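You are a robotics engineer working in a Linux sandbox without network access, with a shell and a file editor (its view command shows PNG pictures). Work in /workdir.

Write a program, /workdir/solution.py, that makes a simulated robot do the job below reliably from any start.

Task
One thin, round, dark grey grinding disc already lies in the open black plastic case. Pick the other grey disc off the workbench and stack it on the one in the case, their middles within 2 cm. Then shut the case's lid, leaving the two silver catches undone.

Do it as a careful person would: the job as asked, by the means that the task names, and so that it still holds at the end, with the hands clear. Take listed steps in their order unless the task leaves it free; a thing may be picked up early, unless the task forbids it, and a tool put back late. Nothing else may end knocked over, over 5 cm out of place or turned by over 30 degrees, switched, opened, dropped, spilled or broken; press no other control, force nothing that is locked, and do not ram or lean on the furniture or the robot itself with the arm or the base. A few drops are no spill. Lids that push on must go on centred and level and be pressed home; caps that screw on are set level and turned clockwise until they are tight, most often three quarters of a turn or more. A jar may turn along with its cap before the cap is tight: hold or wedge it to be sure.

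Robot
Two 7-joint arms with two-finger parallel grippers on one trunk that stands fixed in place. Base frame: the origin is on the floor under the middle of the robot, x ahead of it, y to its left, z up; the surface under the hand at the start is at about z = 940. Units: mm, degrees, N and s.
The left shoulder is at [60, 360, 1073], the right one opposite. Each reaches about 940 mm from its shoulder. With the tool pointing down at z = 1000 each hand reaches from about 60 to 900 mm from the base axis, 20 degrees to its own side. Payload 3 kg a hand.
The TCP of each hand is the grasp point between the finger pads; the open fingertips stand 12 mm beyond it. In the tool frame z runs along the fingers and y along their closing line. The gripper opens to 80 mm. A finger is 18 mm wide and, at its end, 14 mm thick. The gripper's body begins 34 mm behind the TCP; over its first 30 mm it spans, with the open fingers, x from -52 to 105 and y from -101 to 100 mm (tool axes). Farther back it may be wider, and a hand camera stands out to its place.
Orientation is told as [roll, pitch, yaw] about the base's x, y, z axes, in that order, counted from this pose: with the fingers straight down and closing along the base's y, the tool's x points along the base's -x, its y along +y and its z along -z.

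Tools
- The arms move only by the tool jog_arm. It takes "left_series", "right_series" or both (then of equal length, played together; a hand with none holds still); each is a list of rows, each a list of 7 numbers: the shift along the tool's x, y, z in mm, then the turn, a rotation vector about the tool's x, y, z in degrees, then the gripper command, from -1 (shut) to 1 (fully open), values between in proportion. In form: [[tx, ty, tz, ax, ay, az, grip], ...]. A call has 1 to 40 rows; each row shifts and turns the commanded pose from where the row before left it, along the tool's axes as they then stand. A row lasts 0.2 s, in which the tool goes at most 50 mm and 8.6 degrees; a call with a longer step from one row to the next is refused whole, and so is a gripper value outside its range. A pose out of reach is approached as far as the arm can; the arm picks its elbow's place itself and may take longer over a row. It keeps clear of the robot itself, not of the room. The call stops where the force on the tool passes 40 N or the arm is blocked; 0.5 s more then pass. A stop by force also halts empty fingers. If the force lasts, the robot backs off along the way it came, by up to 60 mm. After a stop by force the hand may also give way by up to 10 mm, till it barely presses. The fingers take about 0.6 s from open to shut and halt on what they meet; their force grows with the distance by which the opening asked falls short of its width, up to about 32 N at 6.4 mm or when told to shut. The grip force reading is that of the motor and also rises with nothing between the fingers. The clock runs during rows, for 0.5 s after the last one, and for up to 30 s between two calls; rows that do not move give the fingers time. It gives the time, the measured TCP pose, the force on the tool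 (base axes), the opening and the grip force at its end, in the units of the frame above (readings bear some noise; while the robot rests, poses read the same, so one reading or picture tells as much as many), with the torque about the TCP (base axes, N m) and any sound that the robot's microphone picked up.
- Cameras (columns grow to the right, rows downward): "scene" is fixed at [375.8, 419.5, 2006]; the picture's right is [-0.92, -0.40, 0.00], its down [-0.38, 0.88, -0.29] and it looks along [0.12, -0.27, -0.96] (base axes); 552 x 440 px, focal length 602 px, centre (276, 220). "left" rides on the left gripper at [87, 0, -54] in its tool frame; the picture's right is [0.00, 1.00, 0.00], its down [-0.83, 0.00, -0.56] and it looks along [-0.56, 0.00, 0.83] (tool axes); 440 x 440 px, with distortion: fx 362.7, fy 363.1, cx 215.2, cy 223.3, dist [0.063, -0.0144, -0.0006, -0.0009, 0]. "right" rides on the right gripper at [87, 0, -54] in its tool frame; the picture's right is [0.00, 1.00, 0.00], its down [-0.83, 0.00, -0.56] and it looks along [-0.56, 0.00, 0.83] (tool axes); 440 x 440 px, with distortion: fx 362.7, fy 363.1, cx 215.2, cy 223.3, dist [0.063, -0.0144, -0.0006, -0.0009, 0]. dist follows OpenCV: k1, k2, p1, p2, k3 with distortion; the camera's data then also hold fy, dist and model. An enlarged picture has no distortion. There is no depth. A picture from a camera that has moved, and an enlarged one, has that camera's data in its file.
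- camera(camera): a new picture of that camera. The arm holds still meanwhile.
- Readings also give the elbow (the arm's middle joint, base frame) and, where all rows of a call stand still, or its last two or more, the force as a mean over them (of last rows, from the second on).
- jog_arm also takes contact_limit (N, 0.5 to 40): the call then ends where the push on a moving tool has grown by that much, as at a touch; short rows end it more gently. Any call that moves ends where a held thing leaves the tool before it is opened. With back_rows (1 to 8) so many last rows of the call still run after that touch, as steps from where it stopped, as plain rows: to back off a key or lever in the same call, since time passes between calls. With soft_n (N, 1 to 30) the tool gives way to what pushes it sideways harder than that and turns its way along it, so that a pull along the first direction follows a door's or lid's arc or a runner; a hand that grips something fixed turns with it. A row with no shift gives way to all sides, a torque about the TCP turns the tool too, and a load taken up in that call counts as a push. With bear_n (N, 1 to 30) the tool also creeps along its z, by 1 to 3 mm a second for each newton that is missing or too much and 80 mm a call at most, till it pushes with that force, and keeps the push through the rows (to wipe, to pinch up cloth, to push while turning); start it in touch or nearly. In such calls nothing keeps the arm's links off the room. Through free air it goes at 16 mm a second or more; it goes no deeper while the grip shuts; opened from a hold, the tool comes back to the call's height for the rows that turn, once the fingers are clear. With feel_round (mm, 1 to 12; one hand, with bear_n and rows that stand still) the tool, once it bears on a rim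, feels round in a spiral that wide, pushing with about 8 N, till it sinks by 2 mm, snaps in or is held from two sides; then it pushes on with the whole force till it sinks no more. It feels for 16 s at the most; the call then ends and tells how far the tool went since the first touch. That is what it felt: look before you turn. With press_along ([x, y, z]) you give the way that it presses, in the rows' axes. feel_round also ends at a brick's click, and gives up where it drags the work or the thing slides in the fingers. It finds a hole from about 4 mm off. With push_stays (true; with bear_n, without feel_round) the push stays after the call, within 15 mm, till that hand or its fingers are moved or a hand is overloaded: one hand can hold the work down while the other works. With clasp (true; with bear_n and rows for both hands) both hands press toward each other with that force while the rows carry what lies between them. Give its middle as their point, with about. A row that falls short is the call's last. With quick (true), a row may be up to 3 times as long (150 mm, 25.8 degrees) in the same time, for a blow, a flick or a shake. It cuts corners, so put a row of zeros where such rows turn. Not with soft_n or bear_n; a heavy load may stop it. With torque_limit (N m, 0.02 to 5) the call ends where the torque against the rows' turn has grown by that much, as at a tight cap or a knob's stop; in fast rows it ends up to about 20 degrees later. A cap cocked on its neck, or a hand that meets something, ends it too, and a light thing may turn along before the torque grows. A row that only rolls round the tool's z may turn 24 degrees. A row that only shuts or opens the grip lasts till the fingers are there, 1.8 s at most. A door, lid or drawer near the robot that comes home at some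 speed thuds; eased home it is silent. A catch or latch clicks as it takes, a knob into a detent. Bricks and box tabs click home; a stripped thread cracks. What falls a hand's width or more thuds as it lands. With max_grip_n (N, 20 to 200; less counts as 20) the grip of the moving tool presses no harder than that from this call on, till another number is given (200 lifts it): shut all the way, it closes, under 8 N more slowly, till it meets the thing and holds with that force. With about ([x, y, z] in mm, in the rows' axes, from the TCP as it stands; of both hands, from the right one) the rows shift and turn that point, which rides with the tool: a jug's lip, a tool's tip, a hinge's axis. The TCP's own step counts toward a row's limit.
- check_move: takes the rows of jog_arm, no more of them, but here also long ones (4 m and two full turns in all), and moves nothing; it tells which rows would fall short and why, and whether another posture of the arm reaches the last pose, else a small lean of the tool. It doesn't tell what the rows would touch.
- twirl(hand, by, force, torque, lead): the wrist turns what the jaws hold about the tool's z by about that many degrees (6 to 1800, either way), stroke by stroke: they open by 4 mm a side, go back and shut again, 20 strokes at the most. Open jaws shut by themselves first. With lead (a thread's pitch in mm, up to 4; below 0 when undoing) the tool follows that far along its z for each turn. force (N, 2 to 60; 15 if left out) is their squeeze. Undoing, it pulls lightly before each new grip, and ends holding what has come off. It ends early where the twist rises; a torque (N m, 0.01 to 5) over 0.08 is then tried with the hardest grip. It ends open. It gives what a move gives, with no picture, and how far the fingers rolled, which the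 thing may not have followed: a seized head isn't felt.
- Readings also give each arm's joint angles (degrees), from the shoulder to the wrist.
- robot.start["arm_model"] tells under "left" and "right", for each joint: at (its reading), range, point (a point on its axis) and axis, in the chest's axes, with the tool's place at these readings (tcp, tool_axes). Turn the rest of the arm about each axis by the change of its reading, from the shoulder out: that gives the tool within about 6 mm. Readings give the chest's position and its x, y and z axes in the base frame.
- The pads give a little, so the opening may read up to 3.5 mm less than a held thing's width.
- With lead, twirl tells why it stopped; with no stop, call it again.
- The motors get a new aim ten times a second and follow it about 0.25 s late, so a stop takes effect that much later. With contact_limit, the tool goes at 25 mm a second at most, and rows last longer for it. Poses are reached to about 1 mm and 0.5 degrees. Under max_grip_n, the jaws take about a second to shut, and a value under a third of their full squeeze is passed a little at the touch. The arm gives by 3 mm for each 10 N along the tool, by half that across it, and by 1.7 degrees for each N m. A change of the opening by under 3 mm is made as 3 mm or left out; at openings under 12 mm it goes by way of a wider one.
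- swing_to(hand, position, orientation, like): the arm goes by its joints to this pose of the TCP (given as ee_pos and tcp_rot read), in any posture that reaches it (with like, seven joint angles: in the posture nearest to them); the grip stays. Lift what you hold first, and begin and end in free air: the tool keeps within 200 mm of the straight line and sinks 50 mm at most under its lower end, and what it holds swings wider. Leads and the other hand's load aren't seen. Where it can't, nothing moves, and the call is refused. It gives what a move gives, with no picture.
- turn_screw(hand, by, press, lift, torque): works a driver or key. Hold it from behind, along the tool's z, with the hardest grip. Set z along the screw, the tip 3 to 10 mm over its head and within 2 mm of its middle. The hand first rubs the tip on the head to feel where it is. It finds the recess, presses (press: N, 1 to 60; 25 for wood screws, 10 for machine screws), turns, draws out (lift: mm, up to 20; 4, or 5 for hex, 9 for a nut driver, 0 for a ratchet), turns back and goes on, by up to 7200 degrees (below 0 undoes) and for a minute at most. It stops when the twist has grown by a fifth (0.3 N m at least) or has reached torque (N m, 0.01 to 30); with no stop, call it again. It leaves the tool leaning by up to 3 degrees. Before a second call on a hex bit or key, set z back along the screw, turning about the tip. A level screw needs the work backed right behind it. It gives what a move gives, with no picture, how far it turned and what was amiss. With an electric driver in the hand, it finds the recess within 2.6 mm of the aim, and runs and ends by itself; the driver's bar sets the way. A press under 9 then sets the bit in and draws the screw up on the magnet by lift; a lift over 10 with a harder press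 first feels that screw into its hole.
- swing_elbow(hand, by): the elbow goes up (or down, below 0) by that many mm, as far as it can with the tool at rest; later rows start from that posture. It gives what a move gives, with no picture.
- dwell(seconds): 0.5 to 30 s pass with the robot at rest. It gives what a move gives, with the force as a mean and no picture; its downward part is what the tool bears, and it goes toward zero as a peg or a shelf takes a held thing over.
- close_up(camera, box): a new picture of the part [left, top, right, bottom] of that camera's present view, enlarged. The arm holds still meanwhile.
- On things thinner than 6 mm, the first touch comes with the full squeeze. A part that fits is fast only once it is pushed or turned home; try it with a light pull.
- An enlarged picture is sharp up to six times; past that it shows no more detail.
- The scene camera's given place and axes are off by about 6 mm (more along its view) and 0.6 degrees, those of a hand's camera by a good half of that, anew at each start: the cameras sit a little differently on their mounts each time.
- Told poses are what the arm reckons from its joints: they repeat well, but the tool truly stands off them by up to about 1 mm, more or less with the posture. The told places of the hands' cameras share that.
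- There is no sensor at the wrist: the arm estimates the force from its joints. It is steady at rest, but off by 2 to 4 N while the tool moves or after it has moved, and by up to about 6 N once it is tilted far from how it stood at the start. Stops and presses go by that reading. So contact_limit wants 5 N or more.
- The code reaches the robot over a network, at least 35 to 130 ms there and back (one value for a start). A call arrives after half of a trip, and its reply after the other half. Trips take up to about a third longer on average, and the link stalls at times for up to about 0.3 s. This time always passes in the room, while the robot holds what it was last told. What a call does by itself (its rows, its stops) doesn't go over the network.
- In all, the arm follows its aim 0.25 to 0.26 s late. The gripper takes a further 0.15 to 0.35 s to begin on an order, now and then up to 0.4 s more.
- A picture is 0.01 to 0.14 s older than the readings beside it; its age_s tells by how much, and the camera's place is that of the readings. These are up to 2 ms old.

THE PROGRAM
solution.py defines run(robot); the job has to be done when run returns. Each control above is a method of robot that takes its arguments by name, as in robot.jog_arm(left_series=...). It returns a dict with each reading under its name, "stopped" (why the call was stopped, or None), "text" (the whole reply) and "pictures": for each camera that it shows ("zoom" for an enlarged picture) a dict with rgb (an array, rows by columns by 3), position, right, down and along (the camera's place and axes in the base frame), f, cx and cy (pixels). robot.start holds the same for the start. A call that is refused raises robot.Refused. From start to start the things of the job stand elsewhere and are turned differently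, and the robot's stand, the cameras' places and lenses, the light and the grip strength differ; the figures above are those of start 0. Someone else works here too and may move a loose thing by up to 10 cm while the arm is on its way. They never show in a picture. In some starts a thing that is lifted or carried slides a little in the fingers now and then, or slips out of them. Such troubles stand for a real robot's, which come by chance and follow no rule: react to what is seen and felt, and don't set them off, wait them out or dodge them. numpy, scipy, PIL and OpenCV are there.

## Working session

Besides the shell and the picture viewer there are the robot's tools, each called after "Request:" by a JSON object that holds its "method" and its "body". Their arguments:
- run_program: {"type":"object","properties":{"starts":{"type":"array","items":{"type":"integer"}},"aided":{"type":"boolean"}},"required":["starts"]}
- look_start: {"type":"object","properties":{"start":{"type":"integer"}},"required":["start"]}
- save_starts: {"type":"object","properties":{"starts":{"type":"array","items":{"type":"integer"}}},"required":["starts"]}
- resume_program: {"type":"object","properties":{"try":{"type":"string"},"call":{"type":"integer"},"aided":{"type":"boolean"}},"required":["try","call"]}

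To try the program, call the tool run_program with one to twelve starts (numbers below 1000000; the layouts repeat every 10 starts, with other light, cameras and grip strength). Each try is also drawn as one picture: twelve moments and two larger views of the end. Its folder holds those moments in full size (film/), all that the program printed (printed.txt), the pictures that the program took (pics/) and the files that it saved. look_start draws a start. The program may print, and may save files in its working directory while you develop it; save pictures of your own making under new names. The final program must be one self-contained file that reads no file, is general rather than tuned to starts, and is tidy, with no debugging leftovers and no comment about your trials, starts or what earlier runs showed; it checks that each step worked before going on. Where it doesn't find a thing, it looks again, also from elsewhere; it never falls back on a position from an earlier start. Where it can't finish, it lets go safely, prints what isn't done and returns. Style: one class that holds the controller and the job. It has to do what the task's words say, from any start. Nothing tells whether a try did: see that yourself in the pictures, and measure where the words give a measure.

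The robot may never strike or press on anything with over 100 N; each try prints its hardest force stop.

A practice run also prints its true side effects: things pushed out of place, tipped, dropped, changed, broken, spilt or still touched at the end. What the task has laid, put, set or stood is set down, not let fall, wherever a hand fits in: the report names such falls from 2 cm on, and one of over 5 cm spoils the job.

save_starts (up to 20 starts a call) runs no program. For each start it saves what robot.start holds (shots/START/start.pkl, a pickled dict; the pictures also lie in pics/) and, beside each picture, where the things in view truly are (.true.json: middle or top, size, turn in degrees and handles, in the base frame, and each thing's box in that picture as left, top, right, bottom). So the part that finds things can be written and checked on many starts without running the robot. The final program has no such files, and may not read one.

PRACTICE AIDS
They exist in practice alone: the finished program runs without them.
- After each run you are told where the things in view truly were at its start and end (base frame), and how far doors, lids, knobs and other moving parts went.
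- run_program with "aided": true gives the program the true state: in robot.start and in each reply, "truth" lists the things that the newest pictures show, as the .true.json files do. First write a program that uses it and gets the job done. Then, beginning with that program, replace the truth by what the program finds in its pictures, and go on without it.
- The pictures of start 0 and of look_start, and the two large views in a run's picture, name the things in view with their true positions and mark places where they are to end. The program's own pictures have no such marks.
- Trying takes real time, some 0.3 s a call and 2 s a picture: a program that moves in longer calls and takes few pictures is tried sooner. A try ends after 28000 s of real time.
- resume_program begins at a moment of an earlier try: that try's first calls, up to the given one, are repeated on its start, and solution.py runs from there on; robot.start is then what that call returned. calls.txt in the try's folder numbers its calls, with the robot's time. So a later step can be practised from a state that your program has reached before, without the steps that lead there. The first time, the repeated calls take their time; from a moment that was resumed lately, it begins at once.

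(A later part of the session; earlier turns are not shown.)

View /workdir/v.png

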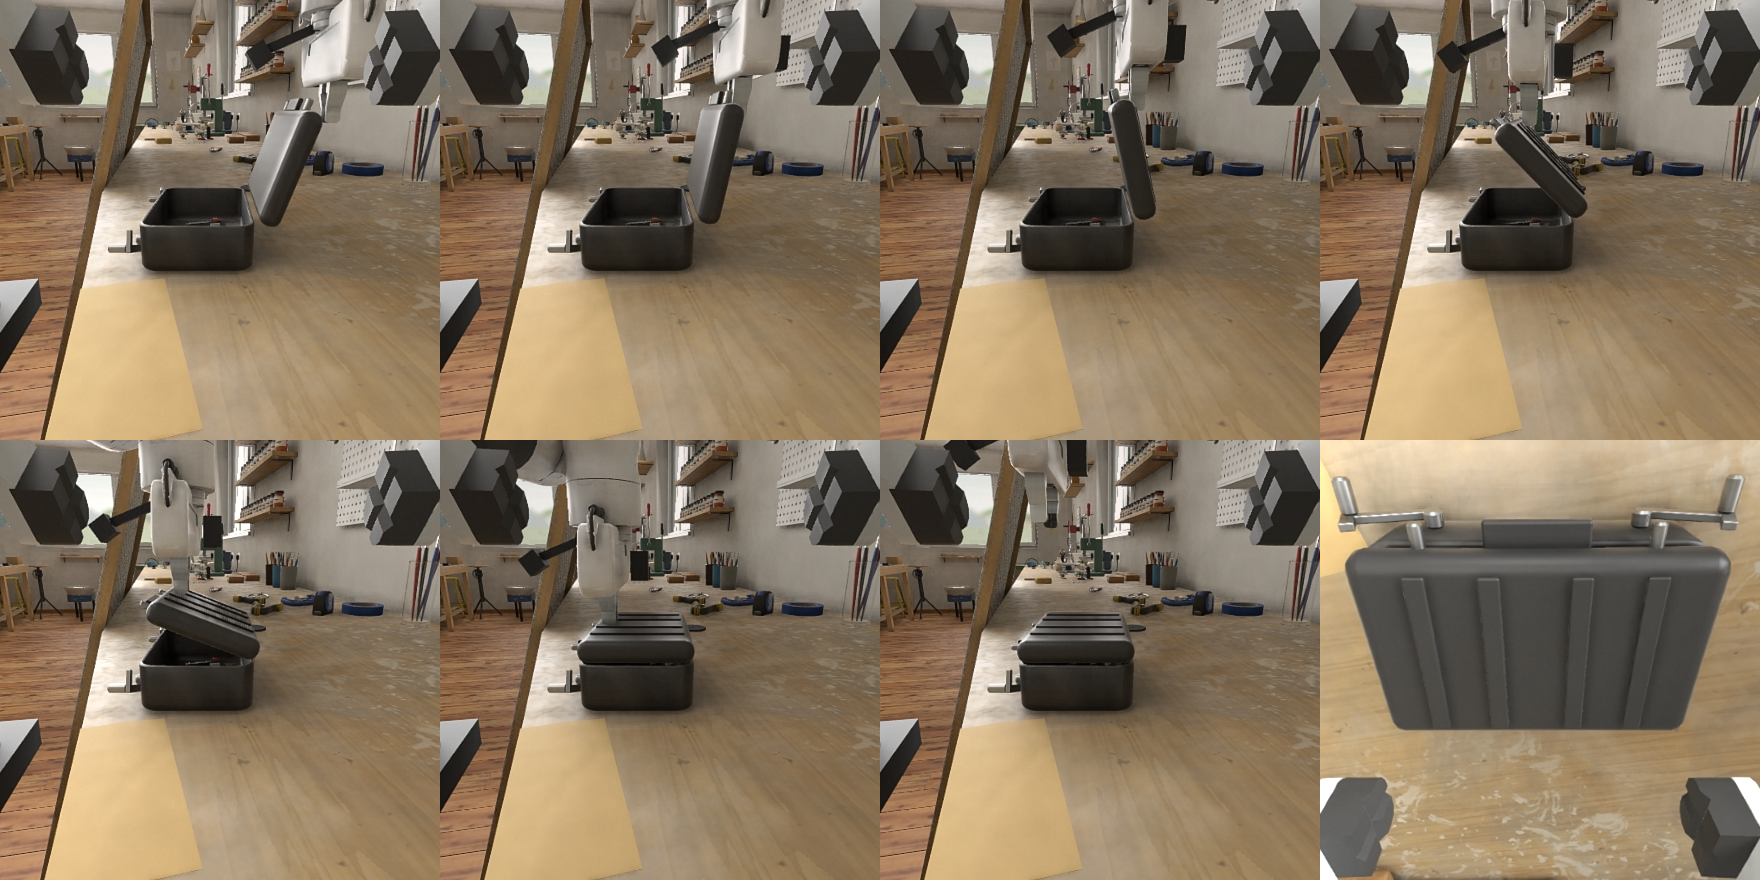

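```bash
cd /workdir; ls -la . dev runs shots | head -100; cat dev/base.py; cat dev/e6.py; cat dev/geo.py dev/mk.py dev/short.py
```

```text
.:
total 14992
drwxr-xr-x  7 agent agent    4096 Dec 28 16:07 .
drwxr-xr-x 22 root  root     4096 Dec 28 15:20 ..
drwxr-xr-x  2 agent agent    4096 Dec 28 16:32 dev
-rw-r--r--  1 agent agent 3446021 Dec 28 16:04 m_a.png
-rw-r--r--  1 agent agent 3256694 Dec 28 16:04 m_b.png
-rw-r--r--  1 agent agent 3420135 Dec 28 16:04 m_c.png
-rw-r--r--  1 agent agent 3237411 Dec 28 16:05 m_d.png
-rw-r--r--  1 agent agent     359 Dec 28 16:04 mont.py
drwxr-xr-x  2 agent agent    4096 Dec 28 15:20 pics
drwxr-xr-x 20 agent agent    4096 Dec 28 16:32 runs
drwxr-xr-x 22 agent agent    4096 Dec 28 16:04 shots
-rw-r--r--  1 agent agent    5818 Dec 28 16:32 solution.py
drwxr-xr-x  3 agent agent    4096 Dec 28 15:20 start0
-rw-r--r--  1 agent agent     730 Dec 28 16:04 summ.py
-rw-r--r--  1 agent agent 1935292 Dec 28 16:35 v.png

dev:
total 48
drwxr-xr-x 2 agent agent 4096 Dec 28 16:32 .
drwxr-xr-x 7 agent agent 4096 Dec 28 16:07 ..
-rw-r--r-- 1 agent agent 3901 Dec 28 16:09 base.py
-rw-r--r-- 1 agent agent 1252 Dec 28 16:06 e1.py
-rw-r--r-- 1 agent agent 1430 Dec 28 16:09 e2.py
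-rw-r--r-- 1 agent agent 1900 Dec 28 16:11 e3.py
-rw-r--r-- 1 agent agent 1460 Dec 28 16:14 e4.py
-rw-r--r-- 1 agent agent 1436 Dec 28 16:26 e5.py
-rw-r--r-- 1 agent agent 1917 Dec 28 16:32 e6.py
-rw-r--r-- 1 agent agent  828 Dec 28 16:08 geo.py
-rw-r--r-- 1 agent agent  510 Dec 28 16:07 mk.py
-rw-r--r-- 1 agent agent  364 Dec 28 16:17 short.py

runs:
total 80
drwxr-xr-x 20 agent agent 4096 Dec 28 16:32 .
drwxr-xr-x  7 agent agent 4096 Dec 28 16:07 ..
drwxr-xr-x  4 agent agent 4096 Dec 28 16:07 002_start9
drwxr-xr-x  4 agent agent 4096 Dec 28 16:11 003_start9
drwxr-xr-x  4 agent agent 4096 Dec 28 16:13 004_start0
drwxr-xr-x  4 agent agent 4096 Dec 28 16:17 005_start0
drwxr-xr-x  4 agent agent 4096 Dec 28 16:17 005_start1
drwxr-xr-x  4 agent agent 4096 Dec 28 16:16 005_start10
drwxr-xr-x  4 agent agent 4096 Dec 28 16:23 006_start0
drwxr-xr-x  4 agent agent 4096 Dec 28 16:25 006_start5
drwxr-xr-x  4 agent agent 4096 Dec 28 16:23 006_start8
drwxr-xr-x  4 agent agent 4096 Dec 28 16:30 007_start15
drwxr-xr-x  4 agent agent 4096 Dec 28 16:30 007_start20
drwxr-xr-x  4 agent agent 4096 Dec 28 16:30 007_start25
drwxr-xr-x  4 agent agent 4096 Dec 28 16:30 007_start30
drwxr-xr-x  4 agent agent 4096 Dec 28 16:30 007_start35
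drwxr-xr-x  4 agent agent 4096 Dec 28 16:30 007_start40
drwxr-xr-x  4 agent agent 4096 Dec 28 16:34 008_start0
drwxr-xr-x  4 agent agent 4096 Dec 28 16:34 008_start1
drwxr-xr-x  4 agent agent 4096 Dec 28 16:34 008_start2

shots:
total 88
drwxr-xr-x 22 agent agent 4096 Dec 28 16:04 .
drwxr-xr-x  7 agent agent 4096 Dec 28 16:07 ..
drwxr-xr-x  3 agent agent 4096 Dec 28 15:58 0
drwxr-xr-x  3 agent agent 4096 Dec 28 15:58 1
drwxr-xr-x  3 agent agent 4096 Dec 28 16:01 10
drwxr-xr-x  3 agent agent 4096 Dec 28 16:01 11
drwxr-xr-x  3 agent agent 4096 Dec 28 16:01 12
drwxr-xr-x  3 agent agent 4096 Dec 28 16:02 13
drwxr-xr-x  3 agent agent 4096 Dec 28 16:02 14
drwxr-xr-x  3 agent agent 4096 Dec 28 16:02 15
drwxr-xr-x  3 agent agent 4096 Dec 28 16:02 16
drwxr-xr-x  3 agent agent 4096 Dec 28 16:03 17
drwxr-xr-x  3 agent agent 4096 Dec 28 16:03 18
drwxr-xr-x  3 agent agent 4096 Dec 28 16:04 19
drwxr-xr-x  3 agent agent 4096 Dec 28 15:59 2
drwxr-xr-x  3 agent agent 4096 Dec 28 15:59 3
drwxr-xr-x  3 agent agent 4096 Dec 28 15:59 4
drwxr-xr-x  3 agent agent 4096 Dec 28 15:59 5
drwxr-xr-x  3 agent agent 4096 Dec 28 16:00 6
drwxr-xr-x  3 agent agent 4096 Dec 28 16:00 7
drwxr-xr-x  3 agent agent 4096 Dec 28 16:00 8
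drwxr-xr-x  3 agent agent 4096 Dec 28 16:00 9
import numpy as np, pickle
from scipy.spatial.transform import Rotation as Rot
DOWN = np.diag([-1.0, 1.0, -1.0])
def orient(roll=0, pitch=0, yaw=0):
    return Rot.from_euler('xyz', [roll, pitch, yaw], degrees=True).as_matrix() @ DOWN
class B:
    def __init__(s, robot):
        s.r = robot; s.now = dict(robot.start); s.grip = {'left': 1.0, 'right': 1.0}; s.n = 0
        s.truth = robot.start.get('truth')
    def take(s, rep):
        s.now.update(rep)
        return rep
    def pose(s, h):
        return np.array(s.now[h + '_ee_pos'], float), orient(*s.now[h + '_tcp_rot'])
    def rows(s, h, ways, step=40, turn=7):
        p, R = s.pose(h); out = []
        for q, Q in ways:
            q = np.array(q, float); rv = Rot.from_matrix(R.T @ Q).as_rotvec()
            n = int(max(1, np.ceil(np.linalg.norm(q - p) / step), np.ceil(np.degrees(np.linalg.norm(rv)) / turn)))
            d = (q - p) / n; dR = Rot.from_rotvec(rv / n).as_matrix()
            for i in range(n):
                out.append([*map(float, R.T @ d), *map(float, np.degrees(rv / n)), s.grip[h]]); R = R @ dR
            p = q
        return out
    def go(s, h, ways, step=40, turn=7, **kw):
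        rows = s.rows(h, ways, step, turn)
        for i in range(0, len(rows), 40):
            rep = s.take(s.r.jog_arm(**{h + '_series': rows[i:i + 40]}, **kw))
            if rep['stopped']: break
        s.say(h, rep)
        return rep
    def say(s, h, rep):
        print(h, 't', rep['clock'], rep[h + '_ee_pos'], rep[h + '_tcp_rot'], 'F', rep[h + '_ft_force'], 'T', rep[h+'_wrist_torque'], 'w', rep[h + '_gripper_width'], rep[h + '_gripper_force'], 'q', rep[h + '_joint angles'], 'el', rep[h+'_elbow'], 'stop', rep['stopped'], [l for l in rep['text'].split('\n') if 'sound' in l.lower() or 'hear' in l.lower()])
    def width(s, h, w, n=4, **kw):
        s.grip[h] = w / 40 - 1
        rep = s.take(s.r.jog_arm(**{h + '_series': [[0, 0, 0, 0, 0, 0, s.grip[h]]] * n}, **kw)); s.say(h, rep); return rep
    def look(s, h, eye, at, up=(0, 0, 1), flip=False):
        """Put the hand's camera at eye, looking at a point."""
        a = np.array(at, float) - eye; a /= np.linalg.norm(a)
        r = np.cross(a, up); r /= np.linalg.norm(r)
        if flip: r = -r
        d = np.cross(a, r)
        C = np.array([[0, 1, 0], [-0.8273, 0, -0.5618], [-0.5618, 0, 0.8273]]).T
        R = Rot.from_matrix(np.column_stack([r, d, a]) @ C.T).as_matrix()
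        return np.array(eye) - R @ [87, 0, -54], R
    def thing(s, name):
        return [t for t in s.truth if t['name'] == name]
from scipy.optimize import least_squares
class Arm:
    def __init__(s, start, h):
        m = start['arm_model'][h]; s.m = m
        s.C = np.array(start['chest axes'], float).T; s.o = np.array(start['chest position'], float)
        s.at = np.array(m['at']); s.pt = np.array(m['point']); s.ax = np.array(m['axis']); s.ax /= np.linalg.norm(s.ax, axis=1)[:, None]
        s.lim = np.array(m['range'])
    def fk(s, q):
        R = s.C.copy(); t = s.o.copy(); pts = []; axs = []
        for p, a, d in zip(s.pt, s.ax, np.radians(q - s.at)):
            pts.append(R @ p + t); axs.append(R @ a)
            Q = Rot.from_rotvec(a * d).as_matrix(); t = t + R @ (p - Q @ p); R = R @ Q
        return R @ s.m['tcp'] + t, R @ np.array(s.m['tool_axes']).T, np.array(pts), np.array(axs)
    def swivel(s, pts):
        a = pts[5] - pts[0]; a /= np.linalg.norm(a); up = np.array([0, 0, 1.]) - a * a[2]; up /= np.linalg.norm(up)
        e = pts[3] - pts[0]
        return np.degrees(np.arctan2(e @ np.cross(a, up), e @ up))
    def ik(s, p, R, sw, q0):
        def f(q):
            t, Q, pts, _ = s.fk(q)
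            return np.r_[t - p, 300 * Rot.from_matrix(R.T @ Q).as_rotvec(), s.swivel(pts) - sw]
        r = least_squares(f, np.clip(q0, s.lim[:, 0] + 4, s.lim[:, 1] - 4), bounds=(s.lim[:, 0] + 3, s.lim[:, 1] - 3))
        return r.x, np.abs(r.fun).max()
def run(robot):
    b = B(robot); say = b.say; b.say = lambda h, rep: None
    T = lambda n: [t for t in b.now['truth'] if t['name'] == n][0]
    c = np.array(T('bit case')['centre']) * [1, 1, 0]
    U = np.array([np.sin(np.radians(10)), np.cos(np.radians(10)), 0]); V = np.array([U[1], -U[0], 0]); Z = np.array([0, 0, 1.])
    def log(tag, rep):
        p, _ = b.pose('left'); F = np.array(rep['left_ft_force'])
        print(tag, 't', rep['clock'], 'v,z', ((p - c) @ V).round(1), p[2], 'Fv,Fz', (F @ V).round(1), F[2], 'lid', T('bit case lid')['now'], 'case', T('bit case')['centre'], T('bit case')['yaw'], T('bit case')['tilt'], (rep['stopped'] or '')[:70], [l for l in rep['text'].split('\n') if 'heard' in l])
    p, R = b.pose('right')
    b.go('right', [([p[0], -250, p[2]], R), (c - U * 380 + V * 30 + Z * 1130, orient(40, 0, -10) @ DOWN.T @ orient(0, 0, 90))])
    R = orient(0, 0, -10); b.grip['left'] = -1
    b.go('left', [(c + V * 165 + Z * 1230, R), (c + V * 165 + Z * 1112, R)]); b.take(robot.camera(camera='right'))
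    def tip(a):
        r = np.radians(a)
        L = np.array([-np.cos(r), np.sin(r)]); N = np.array([np.sin(r), np.cos(r)])
        e = np.array([66, 996]) + L * 116 + N * 29
        return c + V * (e[0] + 9) + Z * (e[1] + 12)
    log('pre', b.go('left', [(tip(110) + V * 12, R)], step=10))
    for a in range(105, -1, -5):
        log(a, b.go('left', [(tip(a), R)], step=4))
        if a in (100, 75, 45, 20): b.take(robot.camera(camera='right'))
        if a in (75, 45, 20):
            log('back', b.go('left', [(tip(a + 8), R)], step=4)); log('wait', b.take(robot.dwell(seconds=1)))
    p, _ = b.pose('left')
    log('press', b.go('left', [(p - Z * 10, R)], step=1, contact_limit=15)); b.take(robot.camera(camera='right'))
    b.grip['left'] = 1
    log('up', b.go('left', [(p + Z * 120, R)], step=20)); b.take(robot.camera(camera='right')); b.take(robot.camera(camera='left'))
import json,numpy as np,cv2
def cam(f):
    d=json.load(open(f.replace('.png','.json')));return {k:(np.array(v) if isinstance(v,list) else v) for k,v in d.items()}
def ray(p,u,v):
    if 'dist' in p:
        K=np.array([[p['f'],0,p['cx']],[0,p['fy'],p['cy']],[0,0,1]]);x,y=cv2.undistortPoints(np.array([[[u,v]]],float),K,p['dist'])[0,0]
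    else: x,y=(u-p['cx'])/p['f'],(v-p['cy'])/p['f']
    d=p['along']+x*p['right']+y*p['down'];return d/np.linalg.norm(d)
def tri(obs):
    A=np.zeros((3,3));b=np.zeros(3);rs=[]
    for p,u,v in obs:
        d=ray(p,u,v);M=np.eye(3)-np.outer(d,d);A+=M;b+=M@p['position'];rs.append((M,p['position']))
    x=np.linalg.solve(A,b);return x.round(1),[round(np.linalg.norm(M@(x-o)),1) for M,o in rs]
def hit(p,u,v,o,n):
    d=ray(p,u,v);return p['position']+d*((np.array(o)-p['position'])@n)/(d@n)
import sys,numpy as np
from PIL import Image
out,cols,scale=sys.argv[1],int(sys.argv[2]),float(sys.argv[3])
ims=[]
for f in sys.argv[4:]:
    flip=f.endswith('@')
    im=Image.open(f.rstrip('@')).convert('RGB')
    if flip: im=im.rotate(180)
    ims.append(im.resize((int(im.width*scale),int(im.height*scale)),Image.LANCZOS))
w=max(i.width for i in ims);h=max(i.height for i in ims)
M=Image.new('RGB',(w*cols,h*((len(ims)+cols-1)//cols)))
for k,i in enumerate(ims): M.paste(i,(k%cols*w,k//cols*h))
M.save(out)
import sys,re
for l in open(sys.argv[1]):
    l=re.sub(r' T \[.*?\]','',l); l=re.sub(r' q \[.*?\] el \[.*?\]','',l); l=l.replace('stop None []','').replace('the commanded pose is now the measured one','').replace("the commanded pose now lies on the row's line, as far along as the tool got",'')
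    print(l.rstrip()[:int(sys.argv[2]) if len(sys.argv)>2 else 200])
```

View /workdir/start0/pics/000_scene.png

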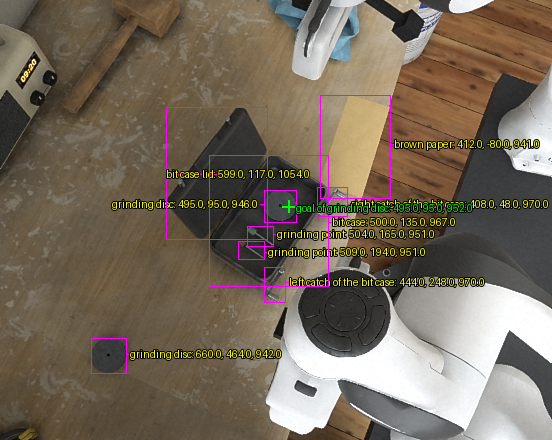

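```bash
cd /workdir; ls shots/0/pics; cat shots/0/pics/*scene.true.json | head -80; python dev/mk.py v.png 4 0.9 $(for i in 0 1 2 3 4 5 6 7 8 9 10 11; do ls shots/$i/pics/*scene.png; done)
```

```text
000_left.json
000_left.png
000_left.true.json
000_right.json
000_right.png
000_right.true.json
000_scene.json
000_scene.png
000_scene.true.json
{"time_s": 0.0, "things": [{"name": "grinding disc", "centre": [660.0, 464.0, 942.0], "size": [60.0, 60.0, 5.0], "yaw": 163.0, "tilt": 0, "foot_top_z": [940.0, 945.0], "box": [91, 338, 126, 373]}, {"name": "grinding disc", "centre": [495.0, 95.0, 946.0], "size": [60.0, 60.0, 5.0], "yaw": 180.0, "tilt": 0, "foot_top_z": [944.0, 949.0], "box": [264, 190, 296, 222]}, {"name": "bit case lid", "centre": [599.0, 117.0, 1054.0], "handles": [[619.0, 114.0, 1125.0]], "moves": "turns", "axis": [0.17, 0.98, 0.0], "pivot": [565.0, 124.0, 996.0], "now": 110.0, "shut_open": [0.0, 110.0], "box": [166, 107, 267, 239]}, {"name": "left catch of the bit case", "centre": [444.0, 248.0, 970.0], "handles": [[436.0, 261.0, 973.0]], "moves": "turns", "axis": [-0.98, 0.17, 0.0], "pivot": [443.0, 211.0, 966.0], "now": 70.0, "shut_open": [0.0, 70.0], "box": [264, 267, 285, 302]}, {"name": "right catch of the bit case", "centre": [408.0, 48.0, 970.0], "handles": [[397.0, 39.0, 973.0]], "moves": "turns", "axis": [0.98, -0.17, 0.0], "pivot": [421.0, 83.0, 966.0], "now": 70.0, "shut_open": [0.0, 70.0], "box": [317, 187, 347, 216]}, {"name": "grinding point", "centre": [509.0, 194.0, 951.0], "size": [55.0, 10.0, 13.0], "yaw": -10.0, "tilt": 0, "foot_top_z": [944.0, 957.0], "box": [238, 241, 264, 259]}, {"name": "brown paper", "centre": [412.0, -80.0, 941.0], "corners": [[378.0, -183.0, 940.0], [463.0, -176.0, 940.0], [446.0, 23.0, 940.0], [361.0, 16.0, 940.0]], "top_z":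 941.0, "own_corners": [[446.0, 23.0, 940.0], [361.0, 16.0, 940.0], [378.0, -183.0, 940.0], [463.0, -176.0, 940.0]], "lies_open": 1.0, "box": [320, 95, 390, 198]}, {"name": "grinding point", "centre": [504.0, 165.0, 951.0], "size": [55.0, 10.0, 13.0], "yaw": -10.0, "tilt": 0, "foot_top_z": [944.0, 957.0], "box": [247, 226, 273, 246]}, {"name": "bit case", "centre": [500.0, 135.0, 967.0], "size": [210.0, 130.0, 55.0], "yaw": -100.0, "tilt": 0, "foot_top_z": [940.0, 995.0], "box": [209, 155, 328, 286]}]}
```

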